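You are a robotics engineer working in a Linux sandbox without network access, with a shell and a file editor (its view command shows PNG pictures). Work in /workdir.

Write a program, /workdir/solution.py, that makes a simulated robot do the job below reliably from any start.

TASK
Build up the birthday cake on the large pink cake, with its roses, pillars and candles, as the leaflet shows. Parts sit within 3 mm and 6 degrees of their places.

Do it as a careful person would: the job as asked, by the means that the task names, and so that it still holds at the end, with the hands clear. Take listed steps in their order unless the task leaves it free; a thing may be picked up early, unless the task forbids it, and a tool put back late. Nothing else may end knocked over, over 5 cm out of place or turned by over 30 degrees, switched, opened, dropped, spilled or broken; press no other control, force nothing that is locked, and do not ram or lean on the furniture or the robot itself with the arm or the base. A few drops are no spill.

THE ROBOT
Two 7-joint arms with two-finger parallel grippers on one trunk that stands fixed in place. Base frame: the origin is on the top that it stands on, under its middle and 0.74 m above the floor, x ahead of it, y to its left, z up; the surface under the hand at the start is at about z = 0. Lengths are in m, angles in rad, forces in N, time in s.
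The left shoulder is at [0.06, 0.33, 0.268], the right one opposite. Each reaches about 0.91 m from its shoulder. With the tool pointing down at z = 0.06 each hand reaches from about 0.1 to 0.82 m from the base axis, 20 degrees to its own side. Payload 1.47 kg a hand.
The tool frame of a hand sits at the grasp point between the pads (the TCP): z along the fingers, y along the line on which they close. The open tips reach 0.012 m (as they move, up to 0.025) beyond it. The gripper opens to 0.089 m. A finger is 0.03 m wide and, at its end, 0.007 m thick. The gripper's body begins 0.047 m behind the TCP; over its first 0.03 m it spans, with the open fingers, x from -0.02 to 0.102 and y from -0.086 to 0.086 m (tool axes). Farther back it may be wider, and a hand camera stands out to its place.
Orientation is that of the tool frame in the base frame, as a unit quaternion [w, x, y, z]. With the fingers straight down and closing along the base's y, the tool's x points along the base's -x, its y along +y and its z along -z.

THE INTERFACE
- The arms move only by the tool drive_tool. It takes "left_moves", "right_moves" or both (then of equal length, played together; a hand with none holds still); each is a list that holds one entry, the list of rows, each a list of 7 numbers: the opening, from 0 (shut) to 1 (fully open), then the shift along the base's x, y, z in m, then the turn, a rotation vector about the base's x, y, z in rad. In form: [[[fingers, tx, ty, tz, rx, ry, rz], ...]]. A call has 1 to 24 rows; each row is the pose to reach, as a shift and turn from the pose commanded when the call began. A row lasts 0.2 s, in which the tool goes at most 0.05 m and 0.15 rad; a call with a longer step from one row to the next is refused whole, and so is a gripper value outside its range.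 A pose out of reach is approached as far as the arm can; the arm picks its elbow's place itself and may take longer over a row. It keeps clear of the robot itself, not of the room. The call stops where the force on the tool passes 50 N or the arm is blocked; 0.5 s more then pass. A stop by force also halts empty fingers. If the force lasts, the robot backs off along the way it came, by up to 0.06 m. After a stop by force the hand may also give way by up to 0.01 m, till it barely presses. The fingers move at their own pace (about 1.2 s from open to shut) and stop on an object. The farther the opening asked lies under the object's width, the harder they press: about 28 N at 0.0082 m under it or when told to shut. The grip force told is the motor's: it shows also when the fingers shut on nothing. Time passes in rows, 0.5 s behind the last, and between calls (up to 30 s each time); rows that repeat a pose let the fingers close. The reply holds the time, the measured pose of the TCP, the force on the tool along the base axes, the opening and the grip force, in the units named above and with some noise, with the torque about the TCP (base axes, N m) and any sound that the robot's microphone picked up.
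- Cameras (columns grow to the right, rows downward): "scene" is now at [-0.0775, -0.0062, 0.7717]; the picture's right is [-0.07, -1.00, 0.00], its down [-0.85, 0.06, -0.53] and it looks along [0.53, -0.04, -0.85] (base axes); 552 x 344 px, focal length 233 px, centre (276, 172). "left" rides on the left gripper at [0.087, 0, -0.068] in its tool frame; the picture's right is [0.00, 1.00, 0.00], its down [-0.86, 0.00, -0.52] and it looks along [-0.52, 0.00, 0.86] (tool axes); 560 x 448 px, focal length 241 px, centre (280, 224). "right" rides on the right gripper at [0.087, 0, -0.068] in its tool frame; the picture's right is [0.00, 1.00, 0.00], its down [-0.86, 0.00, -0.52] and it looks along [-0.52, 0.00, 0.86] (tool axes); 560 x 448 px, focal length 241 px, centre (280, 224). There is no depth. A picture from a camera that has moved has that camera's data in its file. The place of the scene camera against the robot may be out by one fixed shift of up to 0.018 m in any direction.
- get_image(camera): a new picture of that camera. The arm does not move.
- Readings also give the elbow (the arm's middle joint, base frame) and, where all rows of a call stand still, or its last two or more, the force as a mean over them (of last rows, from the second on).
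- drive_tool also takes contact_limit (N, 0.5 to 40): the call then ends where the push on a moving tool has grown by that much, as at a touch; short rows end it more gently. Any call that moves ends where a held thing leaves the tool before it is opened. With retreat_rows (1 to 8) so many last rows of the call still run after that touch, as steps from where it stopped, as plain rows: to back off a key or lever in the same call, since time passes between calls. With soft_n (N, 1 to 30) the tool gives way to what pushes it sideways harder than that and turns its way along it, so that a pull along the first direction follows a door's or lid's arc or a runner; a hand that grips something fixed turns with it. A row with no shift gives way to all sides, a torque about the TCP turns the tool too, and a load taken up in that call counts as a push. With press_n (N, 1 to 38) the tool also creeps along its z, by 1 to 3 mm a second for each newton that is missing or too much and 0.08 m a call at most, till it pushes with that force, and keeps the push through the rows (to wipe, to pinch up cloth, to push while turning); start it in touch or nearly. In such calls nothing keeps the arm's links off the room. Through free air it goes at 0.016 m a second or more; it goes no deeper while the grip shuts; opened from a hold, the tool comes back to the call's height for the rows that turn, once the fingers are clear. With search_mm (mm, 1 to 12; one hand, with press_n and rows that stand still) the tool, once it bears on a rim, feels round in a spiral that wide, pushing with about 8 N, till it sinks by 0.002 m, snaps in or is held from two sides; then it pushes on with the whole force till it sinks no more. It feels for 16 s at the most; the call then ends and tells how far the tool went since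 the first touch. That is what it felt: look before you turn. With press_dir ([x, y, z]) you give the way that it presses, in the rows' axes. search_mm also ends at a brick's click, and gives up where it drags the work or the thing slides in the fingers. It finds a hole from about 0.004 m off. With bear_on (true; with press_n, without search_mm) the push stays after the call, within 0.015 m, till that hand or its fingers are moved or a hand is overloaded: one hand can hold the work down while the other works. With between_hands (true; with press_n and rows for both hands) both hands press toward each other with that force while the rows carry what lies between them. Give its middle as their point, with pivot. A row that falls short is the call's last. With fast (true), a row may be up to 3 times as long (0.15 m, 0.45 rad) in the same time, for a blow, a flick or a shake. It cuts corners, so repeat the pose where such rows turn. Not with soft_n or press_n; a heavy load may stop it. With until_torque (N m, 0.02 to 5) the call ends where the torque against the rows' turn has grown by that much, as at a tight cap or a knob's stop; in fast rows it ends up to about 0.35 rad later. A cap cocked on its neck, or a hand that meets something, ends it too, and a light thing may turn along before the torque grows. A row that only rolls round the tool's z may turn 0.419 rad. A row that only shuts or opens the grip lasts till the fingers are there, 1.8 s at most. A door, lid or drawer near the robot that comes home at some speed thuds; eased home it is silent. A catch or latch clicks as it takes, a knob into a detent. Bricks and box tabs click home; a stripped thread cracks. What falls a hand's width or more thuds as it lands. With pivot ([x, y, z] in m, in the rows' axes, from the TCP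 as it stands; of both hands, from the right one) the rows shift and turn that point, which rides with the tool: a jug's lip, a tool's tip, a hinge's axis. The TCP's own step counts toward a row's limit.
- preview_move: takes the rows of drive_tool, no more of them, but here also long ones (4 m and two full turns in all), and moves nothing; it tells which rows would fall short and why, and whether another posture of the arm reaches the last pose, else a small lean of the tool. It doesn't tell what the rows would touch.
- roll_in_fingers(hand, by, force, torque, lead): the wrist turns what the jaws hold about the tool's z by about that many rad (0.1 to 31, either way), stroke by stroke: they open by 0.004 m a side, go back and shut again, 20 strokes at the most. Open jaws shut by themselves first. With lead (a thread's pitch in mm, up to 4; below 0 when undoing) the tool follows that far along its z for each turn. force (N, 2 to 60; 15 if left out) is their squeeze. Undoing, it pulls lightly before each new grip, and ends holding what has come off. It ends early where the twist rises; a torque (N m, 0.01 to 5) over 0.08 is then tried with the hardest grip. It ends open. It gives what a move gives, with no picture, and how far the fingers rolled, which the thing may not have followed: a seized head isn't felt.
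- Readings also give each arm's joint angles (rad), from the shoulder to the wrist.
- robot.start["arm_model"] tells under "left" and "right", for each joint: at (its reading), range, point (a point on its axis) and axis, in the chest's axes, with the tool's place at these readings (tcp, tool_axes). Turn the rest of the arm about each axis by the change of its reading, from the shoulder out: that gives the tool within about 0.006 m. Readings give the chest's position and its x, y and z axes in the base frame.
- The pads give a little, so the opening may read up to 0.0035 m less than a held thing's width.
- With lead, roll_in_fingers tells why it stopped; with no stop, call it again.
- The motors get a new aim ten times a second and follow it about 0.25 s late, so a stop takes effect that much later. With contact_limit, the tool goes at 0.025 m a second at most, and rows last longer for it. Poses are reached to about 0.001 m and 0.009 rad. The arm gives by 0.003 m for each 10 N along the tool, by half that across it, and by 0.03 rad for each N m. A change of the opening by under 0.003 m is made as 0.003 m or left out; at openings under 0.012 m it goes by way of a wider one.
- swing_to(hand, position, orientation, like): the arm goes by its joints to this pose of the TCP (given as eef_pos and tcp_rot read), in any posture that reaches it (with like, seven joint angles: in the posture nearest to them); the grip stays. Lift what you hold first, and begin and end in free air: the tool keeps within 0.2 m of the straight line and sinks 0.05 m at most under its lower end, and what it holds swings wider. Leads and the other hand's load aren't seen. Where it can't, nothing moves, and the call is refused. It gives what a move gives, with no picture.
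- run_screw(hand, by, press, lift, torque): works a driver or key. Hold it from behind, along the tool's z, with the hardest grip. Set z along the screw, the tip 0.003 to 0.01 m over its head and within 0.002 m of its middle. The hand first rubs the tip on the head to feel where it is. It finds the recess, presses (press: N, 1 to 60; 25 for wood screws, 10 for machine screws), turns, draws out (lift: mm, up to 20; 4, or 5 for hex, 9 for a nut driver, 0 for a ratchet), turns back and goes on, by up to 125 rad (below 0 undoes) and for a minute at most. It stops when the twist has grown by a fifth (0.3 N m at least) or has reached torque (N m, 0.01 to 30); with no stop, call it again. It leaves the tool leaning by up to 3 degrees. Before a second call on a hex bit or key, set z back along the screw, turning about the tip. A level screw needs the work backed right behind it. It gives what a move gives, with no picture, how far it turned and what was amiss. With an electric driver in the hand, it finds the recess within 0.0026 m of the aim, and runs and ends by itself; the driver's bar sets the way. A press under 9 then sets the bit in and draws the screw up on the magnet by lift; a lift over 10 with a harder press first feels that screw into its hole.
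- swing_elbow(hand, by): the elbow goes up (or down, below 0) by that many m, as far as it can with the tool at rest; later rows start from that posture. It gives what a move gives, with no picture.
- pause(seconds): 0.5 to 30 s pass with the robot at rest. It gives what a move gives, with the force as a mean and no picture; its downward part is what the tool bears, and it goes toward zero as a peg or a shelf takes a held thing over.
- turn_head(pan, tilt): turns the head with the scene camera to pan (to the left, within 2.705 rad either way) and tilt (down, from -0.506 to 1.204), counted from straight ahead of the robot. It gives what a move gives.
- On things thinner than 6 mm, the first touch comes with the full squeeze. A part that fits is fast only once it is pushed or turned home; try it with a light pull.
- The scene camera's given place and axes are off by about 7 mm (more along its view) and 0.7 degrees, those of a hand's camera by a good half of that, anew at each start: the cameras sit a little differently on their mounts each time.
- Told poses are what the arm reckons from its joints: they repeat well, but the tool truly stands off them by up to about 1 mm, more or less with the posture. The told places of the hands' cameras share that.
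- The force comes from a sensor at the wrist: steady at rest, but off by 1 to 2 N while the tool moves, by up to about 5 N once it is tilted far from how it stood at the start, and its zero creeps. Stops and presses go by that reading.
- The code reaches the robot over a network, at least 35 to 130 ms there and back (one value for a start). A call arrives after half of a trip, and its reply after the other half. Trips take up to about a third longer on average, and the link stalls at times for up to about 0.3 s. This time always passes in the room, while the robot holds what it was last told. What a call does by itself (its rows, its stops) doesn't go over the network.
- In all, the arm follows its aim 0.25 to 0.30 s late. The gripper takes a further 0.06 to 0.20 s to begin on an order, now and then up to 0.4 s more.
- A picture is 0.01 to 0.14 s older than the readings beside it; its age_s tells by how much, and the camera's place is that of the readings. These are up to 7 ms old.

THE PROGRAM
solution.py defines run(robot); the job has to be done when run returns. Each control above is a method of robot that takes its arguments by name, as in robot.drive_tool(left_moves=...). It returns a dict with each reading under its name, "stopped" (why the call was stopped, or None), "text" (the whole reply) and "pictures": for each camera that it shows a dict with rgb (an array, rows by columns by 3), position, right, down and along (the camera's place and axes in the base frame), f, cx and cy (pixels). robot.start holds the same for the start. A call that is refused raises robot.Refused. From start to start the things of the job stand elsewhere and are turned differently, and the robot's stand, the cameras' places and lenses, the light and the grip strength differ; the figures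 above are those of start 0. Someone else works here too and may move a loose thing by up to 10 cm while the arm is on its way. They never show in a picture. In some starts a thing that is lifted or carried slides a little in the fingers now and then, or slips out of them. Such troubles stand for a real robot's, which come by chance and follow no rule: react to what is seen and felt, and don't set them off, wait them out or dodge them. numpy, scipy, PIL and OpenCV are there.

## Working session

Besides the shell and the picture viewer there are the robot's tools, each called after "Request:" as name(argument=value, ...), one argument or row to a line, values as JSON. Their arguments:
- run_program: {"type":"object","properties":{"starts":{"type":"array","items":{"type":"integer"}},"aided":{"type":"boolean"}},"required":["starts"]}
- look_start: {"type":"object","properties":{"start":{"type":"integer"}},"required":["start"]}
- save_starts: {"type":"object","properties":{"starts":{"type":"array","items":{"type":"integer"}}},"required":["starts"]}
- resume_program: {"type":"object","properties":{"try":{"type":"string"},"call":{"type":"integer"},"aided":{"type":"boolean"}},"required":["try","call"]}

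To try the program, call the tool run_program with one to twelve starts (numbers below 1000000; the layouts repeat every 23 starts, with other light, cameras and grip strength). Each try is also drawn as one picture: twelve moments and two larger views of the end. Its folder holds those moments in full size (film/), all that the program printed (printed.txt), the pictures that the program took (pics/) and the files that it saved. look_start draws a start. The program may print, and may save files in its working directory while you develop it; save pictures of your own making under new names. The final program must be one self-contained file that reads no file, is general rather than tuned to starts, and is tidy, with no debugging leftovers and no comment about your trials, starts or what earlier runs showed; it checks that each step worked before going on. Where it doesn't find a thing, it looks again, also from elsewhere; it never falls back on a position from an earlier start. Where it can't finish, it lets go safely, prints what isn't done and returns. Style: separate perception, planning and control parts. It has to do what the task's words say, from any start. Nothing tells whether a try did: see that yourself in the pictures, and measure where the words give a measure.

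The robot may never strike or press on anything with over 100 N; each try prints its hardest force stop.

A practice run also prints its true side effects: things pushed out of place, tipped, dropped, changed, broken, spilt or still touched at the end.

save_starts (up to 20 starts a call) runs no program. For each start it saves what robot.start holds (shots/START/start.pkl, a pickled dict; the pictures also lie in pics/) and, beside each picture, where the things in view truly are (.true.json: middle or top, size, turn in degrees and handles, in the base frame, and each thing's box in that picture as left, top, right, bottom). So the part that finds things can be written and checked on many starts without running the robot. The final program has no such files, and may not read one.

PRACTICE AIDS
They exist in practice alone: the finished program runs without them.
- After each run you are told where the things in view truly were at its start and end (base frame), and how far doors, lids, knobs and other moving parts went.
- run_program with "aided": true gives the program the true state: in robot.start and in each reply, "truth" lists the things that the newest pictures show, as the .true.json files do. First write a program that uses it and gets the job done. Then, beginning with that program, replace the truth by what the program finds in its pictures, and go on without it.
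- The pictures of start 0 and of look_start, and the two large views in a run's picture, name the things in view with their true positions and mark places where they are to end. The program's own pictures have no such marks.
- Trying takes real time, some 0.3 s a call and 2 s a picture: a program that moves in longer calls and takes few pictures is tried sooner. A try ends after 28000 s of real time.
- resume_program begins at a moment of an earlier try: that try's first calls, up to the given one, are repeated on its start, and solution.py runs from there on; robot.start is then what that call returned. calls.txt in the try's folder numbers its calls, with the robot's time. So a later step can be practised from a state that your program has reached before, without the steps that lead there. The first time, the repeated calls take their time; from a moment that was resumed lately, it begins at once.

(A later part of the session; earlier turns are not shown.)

```bash
cd /workdir && cat src/g_parts.py src/s_scout.py
```

```text
# ======================================================================================
# Perception: the loose parts
# ======================================================================================

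SURE_FIT = 0.4
LOOK_ALIKE = {'yellow': 'gold', 'gold': 'yellow'}


class Outline:
    """Points on a shape's silhouette and on its face, for each angle between its axis and the eye.

    They are given in the shape's frame, turned so that the eye lies toward +x.
    """

    STEP, EDGE_POINTS, FACE_POINTS = np.radians(5), 48, 16

    def __init__(self, shape):
        self.palette = sorted(set(shape.colours))
        corners = np.vstack([[0, 0], np.c_[shape.depths, shape.radii], [shape.length, 0]])
        along = np.r_[0, np.cumsum(norm(np.diff(corners, axis=0)))]
        self.grain = along[-1] / 170
        marks = np.arange(0, along[-1], self.grain)
        depths, radii = (np.interp(marks, along, column) for column in corners.T)
        rings = radii[:, None, None] * circle(96) + depths[:, None, None] * UP
        rows = np.clip(np.searchsorted(along, marks) - 2, 0, len(shape.colours) - 1)
        colours = np.repeat([self.palette.index(shape.colours[row]) for row in rows], rings.shape[1])
        tables = [self.trace(rings, colours, tilt) for tilt in np.arange(0, np.pi + 0.01, self.STEP)]
        self.points, self.normals, self.colours, sizes = (np.array(table) for table in zip(*tables))
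        self.weights = np.repeat(sizes / sizes.mean(0), [self.EDGE_POINTS, self.FACE_POINTS], 1) / self.points.shape[1]

    def trace(self, rings, colours, tilt):
        axes, points = about(1, tilt), rings.reshape(-1, 3)
        flat = (rings @ axes)[..., :2] / self.grain * 2
        flat += 4 - flat.min((0, 1))
        front = np.full((flat.max((0, 1))[::-1] + 5).astype(int), -1, np.int32)
        for i in np.arange(len(rings) - 1)[::1 if tilt < np.pi / 2 else -1]:
            hull = cv2.convexHull(np.round(flat[i:i + 2].reshape(-1, 2)).astype(np.int32))
            cv2.fillConvexPoly(front, hull, int(i))
        mask = (front >= 0).astype(np.uint8)
        rim = max(cv2.findContours(mask, cv2.RETR_EXTERNAL, cv2.CHAIN_APPROX_NONE)[0], key=len)[:, 0]
        picks = np.linspace(0, len(rim), self.EDGE_POINTS, endpoint=False).astype(int)
        tangents = unit(rim[(picks + 4) % len(rim)] - rim[picks - 4])
        inside = np.argwhere(cv2.erode(mask, np.ones((5, 5))))[:, ::-1]
        spots = np.vstack([rim[picks], inside[np.linspace(0, len(inside) - 1, self.FACE_POINTS + 2).astype(int)[1:-1]]])
        ring = front[spots[:, 1], spots[:, 0]]
        nearest = ring * rings.shape[1] + norm(flat[ring] - spots[:, None]).argmin(1)
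        places = np.c_[(spots - flat[0, 0]) * self.grain / 2, points[nearest] @ axes[:, 2]] @ axes.T
        normals = np.c_[-tangents[:, 1], tangents[:, 0], np.zeros(len(picks))] @ axes.T
        return places, normals, colours[nearest], (cv2.arcLength(rim, True), mask.sum())

    def evidence(self, view, tops, axes, spread):
        """For each pose: the mean support (-1 to 1) that its points get from the view, and the share seen."""
        toward = view.eye - tops
        sides = np.round(angle_between(toward, axes) / self.STEP).astype(int)
        turned = np.swapaxes(axes_along(axes, toward), 1, 2)
        points = tops[:, None] + self.points[sides] @ turned
        outward = self.normals[sides] @ turned * (spread * norm(toward) / view.focal)[:, None, None]
        edge, face = np.split(points, [self.EDGE_POINTS], 1)
        inner, outer = np.split(sample(view.tints, view.project(np.hstack([edge - outward, face, edge + outward]))),
                                [points.shape[1]], 1)
        own = np.choose(self.colours[sides], [likeness(colour, inner) for colour in self.palette])
        edges = contrast(inner[:, :self.EDGE_POINTS], outer) * (1.1 + 0.9 * own[:, :self.EDGE_POINTS]) - 0.45
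        seen = view.sees(points) * self.weights[sides]
        return (np.hstack([edges, own[:, self.EDGE_POINTS:] - 0.6]) * seen).sum(1), seen.sum(1)


outline_of = functools.cache(Outline)


def sphere(count):
    """Directions spread evenly all round."""
    steps = np.arange(count) + 0.5
    return direction(steps * np.pi * (3 - 5 ** 0.5), np.arcsin(1 - 2 * steps / count))


class Fitter:
    """Fits a shape to several views. If platforms are given, it has to rest on them or on the table."""

    def __init__(self, shape, views, random, platforms=None):
        self.shape, self.views, self.random, self.platforms = shape, views, random, platforms

    def unrest(self, tops, axes):
        """How far each pose floats or sinks in, from 0 to 1; an upright part may stand in a hole."""
        if self.platforms is None or self.shape is PLATE:
            return 0
        rings = tops[:, None] + axes[:, None] * self.shape.depths[:, None]
        lowest = rings[..., 2] - self.shape.radii * norm(axes[:, :2])[:, None]
        floating = (lowest - level_under(rings, self.platforms)).min(1)
        sunk = (level_under(rings, self.platforms[:1]) - lowest).max(1)
        for solid in self.platforms[1:]:
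            inside = (0.5 * self.shape.radii - solid.distance(rings)).max(1)
            sunk = np.maximum(sunk, inside * ramp(axes[:, 2], -0.998, -0.99))
        miss = np.maximum(np.maximum(floating, sunk) - 0.5 * MM, 0)
        return miss / (miss + 4 * MM)

    def support(self, tops, axes, spread=1.0):
        """How well the views bear out each pose, and how much of it they show; both summed over the views."""
        total, seen = np.sum([outline_of(self.shape).evidence(view, tops, axes, spread) for view in self.views], 0)
        return total - 0.3 * len(self.views) * self.unrest(tops, axes), seen

    def refine(self, pose, shift, turn, stiffness=0.0, spread=1.0, rounds=12):
        """The best pose near the given one, its support, and its fit (about 0.5 for a true part, 0 for none).

        `shift` and `turn` tell how far off the pose may be, and `stiffness` how much it is to be trusted.
        """
        scale = np.r_[np.full(3, shift), np.broadcast_to(turn, 2)]

        def unpack(values):
            axes = unit(pose[:3, 2] + (values * scale)[..., 3:] @ pose[:3, :2].T)
            return pose[:3, 3] + (values * scale)[..., :3] + (pose[:3, 2] - axes) * self.shape.middle, axes

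        def score(values):
            return self.support(*unpack(values), spread)[0] - stiffness * np.log1p(norm(values) ** 2)

        top, axis = unpack(search(score, np.zeros(5), np.ones(5), self.random, rounds)[0])
        total, seen = self.support(top[None], axis[None], spread)
        return frame(axes_along(axis, pose[:3, 0]), top), total[0], total[0] / (seen[0] + 0.25 * len(self.views) ** 0.5)

    def any_way(self, spot):
        """The pose of a part whose middle lies near the spot, and its fit. Poses of easy rest are favoured."""
        shape, axes = self.shape, np.vstack([-UP, UP, sphere(260)])
        axes = axes[axes[:, 2] < {PLATE: -0.8, CANDLE: 0.3}.get(shape, 2)]
        depths = shape.middle + shape.length * (np.linspace(-0.3, 0.3, 5) if shape.length > 0.05 else np.zeros(1))
        tops = spot - axes * depths[:, None, None]
        scores = self.support(tops.reshape(-1, 3), np.tile(axes, (len(depths), 1)), 2.0)[0].reshape(tops.shape[:2])
        poses, scores = frame(axes_along(axes), tops[scores.argmax(0), range(len(axes))]), scores.max(0)
        rough = []
        while len(rough) < 4 and np.isfinite(scores.max()):
            best = scores.argmax()
            scores[angle_between(axes, axes[best]) < 0.9] = -np.inf
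            rough.append(self.refine(poses[best], 3 * MM, 0.2, spread=1.4, rounds=6))
        free = self.refine(max(rough, key=lambda entry: entry[1])[0], 1.5 * MM, 0.12)
        found = [(1.0, free)]
        for pose in poses[np.abs(axes[:, 2]) == 1]:
            found.append((1.15 if pose[2, 2] < 0 else 1.03, self.refine(pose, 3 * MM, 0, rounds=9)))
        if abs(free[0][2, 2]) < 0.3:
            flat = frame(axes_along(free[0][:3, 2] * [1, 1, 0], UP), free[0][:3, 3] + UP * free[0][2, 2] * shape.middle)
            found.append((1.1, self.refine(flat, 2 * MM, (0, 0.1), rounds=9)))
        pose, _, fit = max(found, key=lambda entry: entry[0] * entry[1][1])[1]
        return pose, fit


def nearest_views(views, spot, count=8):
    return sorted((view for view in views if view.sees(spot, 15 * MM)), key=lambda view: norm(view.eye - spot))[:count]


def coloured_spots(views, colour, cells, size, count):
    """The cells (x, y, z, 3) at which most views show a blob of the colour, best first."""
    votes = pooled(views, [likeness(colour, view.tints) for view in views], cells, 1.0)
    step = norm(cells[1, 0, 0] - cells[0, 0, 0])
    votes = ndimage.gaussian_filter(votes, size / step / 2, mode='constant')
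    peaks = np.argwhere((votes == ndimage.maximum_filter(votes, 1 + 2 * int(size / step + 0.5))) & (votes > 0.12))
    peaks = peaks[np.argsort(-votes[tuple(peaks.T)])[:count]]
    return cells[tuple(peaks.T)]


def find_parts(shape, views, cells, world, count, random):
    """Up to `count` parts of a shape that the world does not hold yet, as (fit, thing), best first."""
    colour, size = shape.colours[0], min(shape.radius, 25 * MM)
    alike = [solid for item in world.items for solid in item.solids_of(colour, LOOK_ALIKE.get(colour, colour))]
    views = [view.past(world.solids()).blind_to(alike) for view in views]
    found = []
    for spot in coloured_spots(views, colour, cells, size, 2 * count + 3):
        near = nearest_views(views, spot)
        if len(near) >= 2 and not any(fit > SURE_FIT and thing.distance(spot) < 0 for fit, thing in found):
            pose, fit = Fitter(shape, near, random, world.platforms(spot, 0.08)).any_way(spot)
            found.append((fit, Thing(shape, pose)))
    kept = []
    for fit, thing in sorted(found, key=lambda entry: -entry[0]):
        if min(item.distance(thing.middle) for item in world.items + [other for _, other in kept]) > 3 * MM:
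            kept.append((fit, thing))
    return kept


# ======================================================================================
# Control: looking
# ======================================================================================

PARTS = {PLATE: 1, ROSES['red']: 3, ROSES['yellow']: 3, CANDLE: 4, PILLAR: 4, HOLDER: 4}
FAINT_FIT, CLEAR_FIT, MARKS_FIT = 0.18, 0.25, 0.2
SEARCHED_HALF = np.array([0.56, 0.30])


class Scout:
    """Takes the cameras to where they can see, and keeps the world up to date."""

    def __init__(self, arms):
        self.arms, self.planner, self.world = arms, arms.planner, arms.planner.world
        self.random = self.planner.random
        self.mat = self.board = self.cake = self.small = None
        self.seats = []

    def look_at(self, hands, points, blockers, earlier, ranges, elevations, rival=None):
        """A picture of the points; the other arm stays put if its balls are given as the rival."""
        arms, eyes = self.arms, [view.eye for view in earlier]
        options = [option for hand in hands
                   for option in self.planner.viewpoints(hand, arms.mounts[hand], points, blockers, eyes, ranges, elevations,
                                                         arms.joints(hand), arms.body(hand), rival)]
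        return arms.picture(arms.go_to_any(options, rival is None))

    def sweep(self, centre, half, heights):
        """Yields pictures, without end, that together show a patch of the table from many sides."""
        points = self.cells(centre, half - 0.03, [MAT_TOP], half.min() / 7).reshape(-1, 3)
        points = points[np.min([norm((points - arm.shoulder)[:, :2]) for arm in self.planner.arms.values()], 0) > 0.1]
        tall = [solid for item in self.world.items if item.summit > 0.07 for solid in item.solids]
        coverage = Coverage(self.planner, self.arms.mounts, points, heights, tall)
        while True:
            options = [coverage.next_views(hand, self.arms.joints(hand), self.arms.body(hand)) for hand in HANDS]
            view = self.arms.picture(self.arms.go_to_any(sum(options, [])))
            coverage.note(view.pose)
            yield view

    def cells(self, centre, half, heights, step):
        """A grid (x, y, z, 3) of points round a place, lined up with the mat."""
        sides = [np.arange(-extent, extent, step) for extent in half]
        points = transform(frame(self.mat[:3, :3], centre * [1, 1, 0]), grid(*sides, heights))
        return points.reshape(*map(len, sides), len(heights), 3)

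    def survey(self):
        """Finds everything on the table, and where the cameras sit on the hands."""
        self.find_table()
        sweep = self.sweep(self.mat[:3, 3], SEARCHED_HALF, (0.34, 0.45))
        views = list(itertools.islice(sweep, 10))
        views += self.calibrate(views, sweep)
        self.find_furniture(views)
        for _ in range(3):
            cells = self.cells(self.board[:3, 3], SEARCHED_HALF, np.arange(1, 14) * 5 * MM, 5 * MM)
            if not sum(self.add_parts(shape, views, cells) for shape in PARTS):
                return
            views += itertools.islice(sweep, 3)

    def find_table(self):
        """Finds the grey mat with the head, which looks round if it does not show."""
        self.mat, fit = find_mat(View(self.arms.robot.start['pictures']['scene']))
        for pan in (0.0, 0.4, -0.4):
            if fit > 0.3:
                return
            for hand in HANDS:
                self.arms.step_aside(hand)
            self.arms.robot.turn_head(pan=pan, tilt=1.0)
            self.mat, fit = find_mat(self.arms.picture(None))
        raise Setback('the board was not found')

    def calibrate(self, views, sweep):
        """Finds the large cake and the cameras' mounts, and returns the pictures taken for that."""
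        recent, taken = views, []
        for _ in range(3):
            top = find_pink_disc([view.past() for view in recent], self.mat)
            if top is not None:
                fresh = [self.look_down(hand, top, side) for hand in HANDS for side in (-1, 0, 1)]
                pose, mounts, agreeing = calibrate([view.past() for view in recent + fresh], top)
                taken += fresh
                if agreeing > 0.75:
                    break
            recent = list(itertools.islice(sweep, 6))
            taken += recent
        else:
            raise Setback('the large cake was not found')
        self.arms.mounts.update(mounts)
        for view in views + taken:
            view.pose = view.tool @ mounts[view.hand]
        if not first_hole_is_red([view.past() for view in fresh], pose):
            pose = pose @ frame(about(2, np.pi))
        self.cake = self.world.add(Thing(BIG_CAKE, pose))
        return taken

    def look_down(self, hand, target, side):
        """A picture from above and to one side, with the picture's right turned that way."""
        azimuth = azimuth_of(target - self.planner.arms[hand].shoulder) + 1.7 * side
        offsets = grid(*[np.arange(-2, 3) * 0.02] * 2, [0, 0.04, 0.1, 0.16])
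        eyes = target + direction(azimuth) * (0.12 if side else 0.03) + UP * 0.25 + offsets
        poses = camera_poses(self.arms.mounts[hand], target, eyes)
        costs = 8 * norm(offsets)[:, None, None] + 2 * angle_between(poses[..., :3, 0], direction(azimuth))
        options = self.planner.choose(hand, poses.reshape(-1, 4, 4), costs.ravel(), self.arms.joints(hand), self.arms.body(hand))
        return self.arms.picture(self.arms.go_to_any(options))

    def find_furniture(self, views):
        """Finds the board, the leaflet and the small cake, and with that frees the arms to go low."""
        seen = [view.past(self.cake.solids) for view in views]
        self.board, fit = find_board(seen, self.mat)
        if fit < 0.12:
            raise Setback('the racks were not found')
        for hand in HANDS:
            self.arms.casts[hand] = colour_cast([view for view in seen if view.hand == hand], self.board).astype(np.float32)
        for view in views:
            view.tints -= self.arms.casts[view.hand]
        self.world.items.insert(0, board_at(self.board))
        sheet, fit = find_leaflet(seen, self.board, self.random)
        if fit > 0.15:
            self.world.add(leaflet_at(sheet))
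        stand = transform(self.board, STAND_PLACE[None])[0] * [1, 1, 0] + UP * (STAND_TOP + SMALL_CAKE.length)
        pose, fit = match_holes(seen, SMALL_CAKE, upright(stand), 0.02, np.radians(np.arange(90)))
        self.small = self.world.add(Thing(SMALL_CAKE, pose))
        self.seats = seats_of(self.cake, self.small)
        self.world.floor = 0.0

    def add_parts(self, shape, views, cells, least=FAINT_FIT):
        """Adds those parts of a shape that the world lacks and the views show; returns how many it still lacks."""
        lacking = self.lacking(shape)
        found = find_parts(shape, views, cells, self.world, lacking, self.random)[:lacking] if lacking else []
        return lacking - len([self.world.add(thing) for fit, thing in found if fit > least])

    def lacking(self, shape):
        return PARTS[shape] - sum(thing.shape is shape for thing in self.world.things())

    def placed(self):
        return [seat for step in self.seats for seat in step if seat.part]

    def loose(self, shape):
        placed = [seat.part for seat in self.placed()]
        return [thing for thing in self.world.things() if thing.shape is shape and thing not in placed]

    def inspect(self, thing):
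        """Looks at a loose part from two sides and corrects its pose; returns the views. A part that is gone is forgotten."""
        shape, views = thing.shape, []
        points = thing.top + np.outer(np.linspace(0, 0.7 * shape.length, 4), thing.axis) + UP * min(shape.radius, 5 * MM)
        for _ in range(2):
            views.append(self.look_at(HANDS, points, self.world.solids([thing]), views,
                                      0.14 + 1.2 * shape.radius + np.array([0, 0.04, 0.09]), [0.85, 0.65, 1.1, 1.35]))
        self.world.items.remove(thing)
        cells = self.cells(thing.middle, np.full(2, 0.02 + shape.radius), thing.middle[2] + np.arange(-5, 6) * 4 * MM, 4 * MM)
        found = find_parts(shape, views, cells, self.world, 0, self.random)
        if not found or found[0][0] < CLEAR_FIT:
            raise Lost(shape, thing.middle)
        self.world.add(thing).place(found[0][1].pose)
        return views

    def check(self, thing, views):
        """Corrects a loose part's pose with the help of the last view, in which it has to show."""
        views = [view.past(self.world.solids([thing])) for view in views]
        fit = Fitter(thing.shape, views[-1:], self.random).refine(thing.pose, 1.5 * MM, 0.05, 0.02, rounds=5)[2]
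        if fit < FAINT_FIT and views[-1].sees(thing.middle, thing.shape.radius):
            self.world.items.remove(thing)
            raise Lost(thing.shape, thing.middle)
        fitter = Fitter(thing.shape, views, self.random, self.world.platforms(thing.middle, 0.08))
        level, plumb = abs(thing.axis[2]) < 1e-6, abs(thing.axis[2]) > 1 - 1e-6
        thing.place(fitter.refine(thing.pose, 1.2 * MM, 0 if plumb else (0 if level else 0.06, 0.06), 0.02)[0])

    def search(self, shape, spot):
        """Looks for a missing part round the spot, and then all over the table."""
        heights = np.arange(1, max(thing.summit for thing in self.world.things()) / 5 / MM + 6) * 5 * MM
        for centre, half, eye_heights, counts in ((spot, np.full(2, 0.17), (0.24, 0.36), (3, 2)),
                                                  (self.board[:3, 3], SEARCHED_HALF + 0.1, (0.3, 0.45), (8, 4, 4))):
            sweep, views = self.sweep(centre, half, eye_heights), []
            for count in counts:
                views += itertools.islice(sweep, count)
                if not self.add_parts(shape, views, self.cells(centre, half, heights, 5 * MM), CLEAR_FIT):
                    return

    def landmarks(self, seat):
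        """The marks by which the seat is found."""
        filled = [other for other in self.placed() if other.host is seat.host]
        holes = sorted(set(range(len(seat.host.shape.holes))) - {other.hole for other in filled})
        return Landmarks(seat.host, holes, [other.part for other in filled if other.hole is not None], seat.mouth)

    def shift_cake(self, motion):
        """Notes that the large cake has moved, with all that it carries."""
        for thing in [self.cake] + [seat.part for seat in self.placed()]:
            thing.place(motion @ thing.pose)

    def register(self, views, seat, held=()):
        """Corrects the cake's place and the views so that both agree about the seat; returns the views."""
        marks, solids = self.landmarks(seat), self.world.solids() + list(held)
        offsets, fits = zip(*(marks.offset(view.past(solids, 11 * MM)) for view in views))
        clear = [i for i, fit in enumerate(fits) if fit > MARKS_FIT]
        if not clear:
            raise Lost(BIG_CAKE, self.cake.top)
        shift = common_shift([views[i] for i in clear], np.array(offsets)[clear], seat.mouth)
        self.shift_cake(frame(origin=shift))
        for i in clear:
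            sight = unit(seat.mouth - views[i].eye)
            views[i] = views[i].moved(shift - sight * (shift @ sight) - offsets[i])
        return views

    def gauge(self, seat, hand):
        """How far the part that the hand has just left in the seat is from home."""
        other = OTHER[hand]
        views = [self.arms.picture(hand)]
        camera = self.arms.pose(other) @ self.arms.mounts[other]
        if norm(seat.mouth - camera[:3, 3]) < 0.3 and angle_between(seat.mouth - camera[:3, 3], camera[:3, 2]) < 0.7:
            views.append(self.arms.picture(other))
        part = Thing(seat.shape, seat.pose)
        for _ in range(2):
            views = self.register(views, seat, part.solids)
            height, fit = height_over_seat([view.past(self.world.solids()) for view in views], seat)
            if fit > FAINT_FIT:
                return height
            views = [self.look_at(HANDS, part.top[None] + UP * MM, self.world.solids(), views, [0.16, 0.2, 0.25], [0.6, 0.8])]
        raise Lost(seat.shape, seat.mouth)

    def watch(self, hand, thing, seat, track):
        """Pictures from both hands of a thing held over its seat; `track` lists postures that the hand will take."""
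        arm, other = self.planner.arms[hand], OTHER[hand]
        own = self.arms.picture(hand)
        ends = thing.top + np.outer(thing.shape.length - np.array([0, 5, 12, 22]) * MM, thing.axis)
        points = np.vstack([seat.mouth + UP * MM + 3 * MM * circle(3), ends])
        blockers = self.world.solids() + arm.solids(self.arms.joints(hand), self.arms.pose(hand), self.arms.opening(hand))
        rival = self.planner.occupied(hand, np.vstack([track, self.arms.joints(hand)]), self.arms.body(hand))
        ranges, elevations = np.array([0.14, 0.17, 0.21, 0.27]), [0.6, 0.45, 0.8]
        if thing.shape is PLATE:
            points, ranges, elevations = transform(thing.pose, FEET + UP * 8 * MM), ranges + 0.03, [0.12, 0.03, 0.22]
        return [own, self.look_at([other], points, blockers, [own], ranges, elevations, rival)]
```

```bash
cd /workdir && cat src/r_motion.py src/t_job.py
```

```text
# ======================================================================================
# Control: moving the arms
# ======================================================================================

class Setback(Exception):
    """A step did not work out; the job may try it another way."""


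class NoWay(Setback):
    """An arm cannot get where it is wanted."""


class Lost(Setback):
    """A thing of the shape is not at the spot where it was expected."""

    def __init__(self, shape, spot):
        super().__init__(f'a {shape.name} is missing')
        self.shape, self.spot = shape, spot


class Arms:
    """Moves the two arms and keeps their latest readings."""

    def __init__(self, robot, planner):
        self.robot, self.planner, self.reading = robot, planner, robot.start
        self.rested = False
        self.asked = {hand: WIDEST for hand in HANDS}
        self.load = {hand: np.zeros((0, 4)) for hand in HANDS}
        self.mounts = {hand: MOUNT for hand in HANDS}
        self.casts = {hand: np.zeros(3, np.float32) for hand in HANDS}

    def pose(self, hand):
        turn = Rotation.from_quat(np.roll(self.reading[hand + '_tcp_rot'], -1))
        return frame(turn.as_matrix(), self.reading[hand + '_eef_pos'])

    def joints(self, hand):
        return np.array(self.reading[hand + '_joint angles'])

    def opening(self, hand):
        return float(self.reading[hand + '_opening'])

    def force(self, hand):
        return np.array(self.reading.get(hand + '_mean force', self.reading[hand + '_force']))

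    def body(self, hand):
        """The hand and what it holds, as balls in the tool frame."""
        return np.vstack([hand_balls(self.opening(hand)), self.load[hand]])

    def occupied(self, hand):
        return self.planner.occupied(hand, self.joints(hand), self.body(hand))

    def picture(self, hand):
        """A picture from a hand, or from the head for None, once the arms have come to rest."""
        if not self.rested:
            self.rest()
        camera = hand or 'scene'
        view = View(self.robot.get_image(camera=camera)['pictures'][camera], hand)
        if hand:
            view.tool = frame(view.pose[:3, :3] @ MOUNT[:3, :3].T, self.pose(hand)[:3, 3])
            view.pose = view.tool @ self.mounts[hand]
            view.tints -= self.casts[hand]
        for side in HANDS:
            view.robot += self.planner.arms[side].solids(self.joints(side), self.pose(side), self.opening(side))
        return view

    def rest(self):
        self.reading, self.rested = self.robot.pause(seconds=0.5), True

    def drive(self, paths, **options):
        """Takes each hand through its poses, one to a row; tells whether it was stopped on the way."""
        moves = {}
        for hand, poses in paths.items():
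            now = self.pose(hand)
            turns = rotation_vector(poses[:, :3, :3] @ now[:3, :3].T)
            grip = np.full(len(poses), self.asked[hand] / WIDEST)
            moves[hand + '_moves'] = [np.c_[grip, poses[:, :3, 3] - now[:3, 3], turns].tolist()]
        self.reading, self.rested = self.robot.drive_tool(**moves, **options), False
        return bool(self.reading['stopped'])

    def line(self, hand, goal, rows, rests=0):
        """Evenly spaced poses from the hand's pose to the goal, which is then repeated."""
        now = self.pose(hand)
        share = np.minimum(np.arange(1, rows + rests + 1) / rows, 1)[:, None]
        axes = rotation(share * rotation_vector(goal[:3, :3] @ now[:3, :3].T)) @ now[:3, :3]
        return frame(axes, now[:3, 3] + share * (goal[:3, 3] - now[:3, 3]))

    def rows_to(self, hand, goal, pace):
        now = self.pose(hand)
        turn = norm(rotation_vector(goal[:3, :3] @ now[:3, :3].T))
        return int(np.clip(np.ceil(max(norm(goal[:3, 3] - now[:3, 3]) / pace, turn / 0.1)), 1, 21))

    def slide(self, hand, goal, pace=25 * MM, rests=0, **options):
        """Moves the tool along a straight line; tells whether it was stopped on the way."""
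        return self.drive({hand: self.line(hand, goal, self.rows_to(hand, goal, pace), rests)}, **options)

    def grip(self, hand, opening):
        """Drives the fingers to an opening and returns the one that they reach."""
        self.asked[hand] = opening
        self.drive({hand: self.pose(hand)[None]})
        return self.opening(hand)

    def press(self, hand, height, most):
        """Pushes the tool down to a height, making up for the arm's give, with about `most` newtons at most.

        It ends unloaded, and returns by how much it stayed above that height.
        """
        idle, give = self.force(hand)[2], 0.0
        for _ in range(4):
            spare = most - (self.force(hand)[2] - idle)
            goal = shifted(self.pose(hand), UP * (height - self.pose(hand)[2, 3]))
            stopped = self.slide(hand, goal, 1.5 * MM, 2, contact_limit=float(np.clip(spare, 3, 30)))
            short = self.pose(hand)[2, 3] - height
            give = 0.0 if stopped else give + short
            if stopped or short < 0.4 * MM or self.force(hand)[2] - idle > most - 2:
                break
        if give > 0.5 * MM:
            self.slide(hand, shifted(self.pose(hand), UP * min(give, 5 * MM)))
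        return short

    def swing(self, hand, joints, pose=None, splits=3):
        """Goes straight through the joints' space, in halves where the tool would stray too far."""
        now = self.joints(hand)
        if pose is None:
            pose = self.planner.arms[hand].forward(joints[None])[0][0]
        if not splits or self.planner.is_direct(hand, now, joints):
            turn = np.roll(Rotation.from_matrix(pose[:3, :3]).as_quat(), 1)
            self.rested = False
            try:
                self.reading = self.robot.swing_to(hand=hand, position=pose[:3, 3].tolist(),
                                                   orientation=turn.tolist(), like=joints.tolist())
            except self.robot.Refused as refusal:
                if not splits:
                    raise NoWay(f'the {hand} arm cannot swing there: {refusal}') from refusal
            else:
                if self.reading['stopped']:
                    raise Setback(f'the {hand} arm was stopped: {self.reading["stopped"]}')
                return
        self.swing(hand, (now + joints) / 2, None, splits - 1)
        self.swing(hand, joints, pose, splits - 1)

    def go(self, hand, pose, track, may_shift_other=True):
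        """Takes the hand to a pose in free air, moving the other arm aside if it is in the way.

        `track` is the posture for that pose, or several that the hand is about to take, ending with that one.
        """
        body, other, track = self.body(hand), OTHER[hand], np.atleast_2d(track)
        rival, joints, route = self.occupied(other), track[-1], None
        if self.planner.apart(*self.planner.arms[hand].balls(track, body), rival).min() > ROUTE_GAP:
            route = self.planner.route(hand, self.joints(hand), joints, body, rival)
        if route is None and may_shift_other:
            way = np.vstack([track, np.linspace(self.joints(hand), joints, 4)])
            self.step_aside(other, self.planner.occupied(hand, way, body))
            route = self.planner.route(hand, self.joints(hand), joints, body, self.occupied(other))
        if route is None:
            raise NoWay(f'no free way for the {hand} arm')
        for via in route[:-1]:
            self.swing(hand, via)
        self.swing(hand, joints, pose)

    def step_aside(self, hand, keep_off=np.zeros((0, 4))):
        """Parks the hand, fingers down, well away from the given balls."""
        arm = self.planner.arms[hand]
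        outward = np.sign(arm.shoulder[1])
        swivel, span, height, yaw = grid(np.arange(-0.4, 1.3, 0.2), [0.25, 0.35, 0.45], [0.25, 0.33, 0.42], [-1, 0, 1]).T
        places = arm.shoulder * [1, 1, 0] + direction(outward * swivel) * span[:, None] + height[:, None] * UP
        poses = upright(places, outward * swivel + yaw)
        for berth in (0.07, 0.03, 0.0):
            found = self.planner.choose(hand, poses, np.zeros(len(poses)), self.joints(hand), self.body(hand),
                                        keep_off + [0, 0, 0, berth])
            if found:
                break
        self.go_to_any(found, may_shift_other=False)

    def go_to_any(self, options, may_shift_other=True):
        """Goes to the cheapest of the options (cost, hand, pose, joints) that has a free way; returns its hand."""
        for _, hand, pose, joints in sorted(options, key=lambda option: option[0]):
            try:
                self.go(hand, pose, joints, may_shift_other)
                return hand
            except NoWay:
                continue
        raise NoWay('no free way for an arm')


# ======================================================================================
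# Control: the job
# ======================================================================================

FAIR_COST, DETOUR_COST, PATIENCE = 8.0, 4.5, 9
TOUCH, PUSH = 3.0, 14.0


class Builder:
    """Brings the parts into their seats, one after the other."""

    def __init__(self, robot):
        self.world = World()
        self.planner = Planner(robot.start, self.world)
        self.handling = Handling(self.planner)
        self.arms = Arms(robot, self.planner)
        self.scout = Scout(self.arms)
        self.close_views, self.detours = {}, collections.Counter()
        self.held = None

    def build(self):
        if not self.scout.seats:
            self.scout.survey()
        for step in self.scout.seats:
            self.complete(step)

    def complete(self, seats):
        """Works till the seats of one step are filled, and sorts out what goes wrong on the way."""
        trouble, in_vain = None, 0
        while free := [seat for seat in seats if not seat.part]:
            if in_vain > PATIENCE:
                raise trouble or Setback(f'a {free[0].shape.name} would not go into its place')
            self.handling.whim = 0.1 * max(in_vain - 1, 0)
            try:
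                if trouble:
                    self.recover(trouble)
                trouble = None
                self.advance(free)
            except Setback as setback:
                trouble = setback
            in_vain = 0 if any(seat.part for seat in free) else in_vain + 1

    def recover(self, trouble):
        if isinstance(trouble, Lost) and trouble.shape in PARTS:
            self.scout.search(trouble.shape, trouble.spot)

    def advance(self, seats):
        """Fetches a part for one of the seats, and either seats it or lays it down where it is easier to take."""
        if self.held:
            hand, thing, hold = self.held
            put = self.insertion(seats, thing, hand, hold[None], np.zeros(1))
        else:
            thing, pick, put = self.choose(seats)
            self.take(thing, pick)
            hand = pick.hand
        if put:
            self.insert(hand, thing, min(seats, key=lambda seat: norm((put.tool @ put.hold - seat.pose)[:3, 3])), put)
        else:
            self.lay_down(hand, thing)

    def choose(self, seats):
        """The part to take next, its pick, and its insertion or None. Awkward parts go first, while there is most room."""
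        shapes = dict.fromkeys(seat.shape for seat in seats)
        plans, parts = [], [thing for shape in shapes for thing in self.scout.loose(shape)]
        for thing in sorted(parts, key=lambda thing: -thing.axis[2]):
            if thing not in self.close_views:
                self.close_views[thing] = self.scout.inspect(thing)
            direct = self.handling.paired(thing, functools.partial(self.insertion, seats, thing), True)
            if direct:
                plans.append((direct[1].cost, thing, *direct))
            toll = DETOUR_COST * (1 + self.detours[thing])
            if not direct or direct[1].cost > toll + 1:
                detour = self.handling.paired(thing, functools.partial(self.laying, thing), False)
                if detour:
                    plans.append((detour[1].cost + toll, thing, detour[0], None))
            if any(plan[0] < FAIR_COST for plan in plans):
                break
        if plans:
            return min(plans, key=lambda plan: plan[0])[1:]
        if len(parts) < len(seats):
            raise Lost(next(seat.shape for seat in seats if self.scout.lacking(seat.shape)), seats[0].mouth)
        raise Setback(f'no way to take a {parts[0].name}')

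    def insertion(self, seats, thing, hand, holds, costs):
        return self.handling.insertion(hand, thing, holds, costs, [seat for seat in seats if seat.shape is thing.shape])

    def laying(self, thing, hand, holds, costs):
        return self.handling.laying(hand, thing, holds, costs, self.handling.free_spots(hand, self.scout.board, thing))

    def take(self, thing, pick):
        """Closes in on the part, looks once more, pinches it and lifts it."""
        arms, hand, views, before = self.arms, pick.hand, self.close_views.pop(thing), thing.pose
        arms.grip(hand, pick.opening)
        arms.go(hand, backed(pick.tool[None], [STAND_OFF])[0, 0], pick.joints)
        views.append(arms.picture(hand))
        self.scout.check(thing, views)
        tool = thing.pose @ inverse(before) @ pick.tool
        tool = self.handling.eased(hand, tool, pick)
        arms.slide(hand, backed(tool[None], [22 * MM])[0, 0], rests=1)
        arms.slide(hand, tool, 4 * MM, 2, contact_limit=TOUCH + 1)
        if norm(arms.pose(hand)[:3, 3] - tool[:3, 3]) > 4 * MM:
            arms.slide(hand, backed(tool[None], [STAND_OFF])[0, 0])
            raise Setback(f'the fingers met something on their way to a {thing.name}')
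        width = arms.grip(hand, 0.0)
        hold = pinched(inverse(arms.pose(hand)) @ thing.pose, thing.shape)
        if width < 2.5 * MM:
            arms.grip(hand, pick.opening)
            arms.slide(hand, backed(tool[None], [STAND_OFF])[0, 0])
            raise Setback(f'the fingers missed a {thing.name}')
        self.world.items.remove(thing)
        self.note_hold(hand, thing, hold)
        arms.slide(hand, shifted(arms.pose(hand), UP * 15 * MM), 5 * MM, contact_limit=PUSH)
        arms.slide(hand, shifted(tool, UP * LIFT), 15 * MM)
        self.feel(hand, thing)

    def note_hold(self, hand, thing, hold):
        self.held = (hand, thing, hold)
        self.arms.load[hand] = thing.shape.balls(hold)

    def forget_hold(self):
        self.arms.load[self.held[0]], self.held = np.zeros((0, 4)), None

    def feel(self, hand, thing):
        """Makes sure that the part is still between the fingers."""
        self.arms.rest()
        if self.arms.opening(hand) < 2.5 * MM:
            self.forget_hold()
            raise Lost(thing.shape, self.arms.pose(hand)[:3, 3])

    def let_go(self, put, rise):
        hand, thing, hold = self.held
        thing.place(self.arms.pose(hand) @ hold)
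        self.arms.grip(hand, put.opening)
        self.forget_hold()
        self.world.add(thing)
        self.arms.slide(hand, shifted(self.arms.pose(hand), UP * 15 * MM), 5 * MM)
        self.arms.slide(hand, shifted(put.tool, UP * rise))

    def lay_down(self, hand, thing):
        put = self.laying(thing, hand, self.held[2][None], np.zeros(1))
        if put is None:
            raise Setback(f'no place to lay down a {thing.name}')
        self.detours[thing] += 1
        self.arms.go(hand, shifted(put.tool, UP * LIFT), put.joints)
        self.feel(hand, thing)
        self.arms.slide(hand, shifted(put.tool, UP * 15 * MM))
        self.arms.slide(hand, shifted(put.tool, -UP * MM), 2 * MM, 1, contact_limit=TOUCH)
        self.let_go(put, LIFT)

    def align(self, hand, thing, seat, put):
        """Hovers over the seat and measures how the part lies in the hand; returns the move that fits that."""
        arms, entry = self.arms, seat.shape.entry
        for attempt in range(4):
            hover = shifted(put.tool, UP * (entry + HOVER - (put.tool @ put.hold - seat.pose)[2, 3]))
            if np.abs(arms.joints(hand) - put.joints[1]).max() > 0.45:
                arms.go(hand, shifted(put.tool, UP * (entry + LIFT)), put.joints)
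            arms.slide(hand, hover, 12 * MM, 1)
            self.feel(hand, thing)
            thing.place(arms.pose(hand) @ self.held[2])
            views = self.scout.register(self.scout.watch(hand, thing, seat, put.joints), seat, thing.solids)
            pose, fit = fit_held(thing.shape, [view.past(self.world.solids()) for view in views], thing.pose, self.planner.random)
            if thing.shape is PLATE:
                thing.place(pose)
                pose, fit = turn_to_feet([view.past(self.world.solids() + thing.solids, -2.5 * MM) for view in views[1:]], pose)
            self.note_hold(hand, thing, inverse(arms.pose(hand)) @ pose)
            put = self.handling.insertion(hand, thing, self.held[2][None], np.zeros(1), [seat], pose)
            if put is None:
                return None
            change = inverse(arms.pose(hand)) @ put.tool
            if norm(rotation_vector(change[:3, :3])) < 0.09 and norm((pose - seat.pose)[:2, 3]) < 5 * MM:
                return put
        return put

    def insert(self, hand, thing, seat, put):
        """Brings the held part over its seat, feels it in and pushes it home."""
        arms, entry = self.arms, seat.shape.entry
        for attempt in range(4):
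            put = self.align(hand, thing, seat, put)
            if put is None:
                break
            home = shifted(put.tool, -UP * (put.tool @ put.hold - seat.pose)[2, 3])
            arms.slide(hand, shifted(home, UP * (entry + 4 * MM)), 6 * MM, 2)
            arms.slide(hand, shifted(home, UP * (entry + 3 * MM)), 1 * MM, 2)
            arms.slide(hand, shifted(home, UP * (entry - 5 * MM)), 0.8 * MM, 1, contact_limit=TOUCH)
            if arms.pose(hand)[2, 3] - home[2, 3] < entry - 3.5 * MM:
                arms.press(hand, put.tool[2, 3], PUSH)
                self.let_go(put, entry + LIFT)
                return self.confirm(hand, thing, seat)
        arms.slide(hand, shifted(arms.pose(hand), UP * LIFT))
        self.lay_down(hand, thing)

    def confirm(self, hand, thing, seat):
        """Checks that the part stands in its seat, and pushes it down while it stands proud."""
        for _ in range(3):
            self.world.items.remove(thing)
            height = self.scout.gauge(seat, hand)
            self.world.add(thing).place(shifted(seat.pose, UP * max(height, 0)))
            if height < 1.5 * MM:
                seat.part = thing
                return thing.place(seat.pose)
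            tamp = self.handling.tamping(thing, seat)
            if tamp is None:
                break
            hand = tamp.hand
            self.arms.grip(hand, 0.0)
            self.arms.go(hand, shifted(tamp.tool, UP * LIFT), tamp.joints)
            self.arms.slide(hand, shifted(tamp.tool, UP * (height + 3 * MM)), 12 * MM, 1)
            self.arms.press(hand, tamp.tool[2, 3], PUSH)
            self.arms.slide(hand, shifted(tamp.tool, UP * LIFT))
        raise Setback(f'a {thing.name} does not go home')
```

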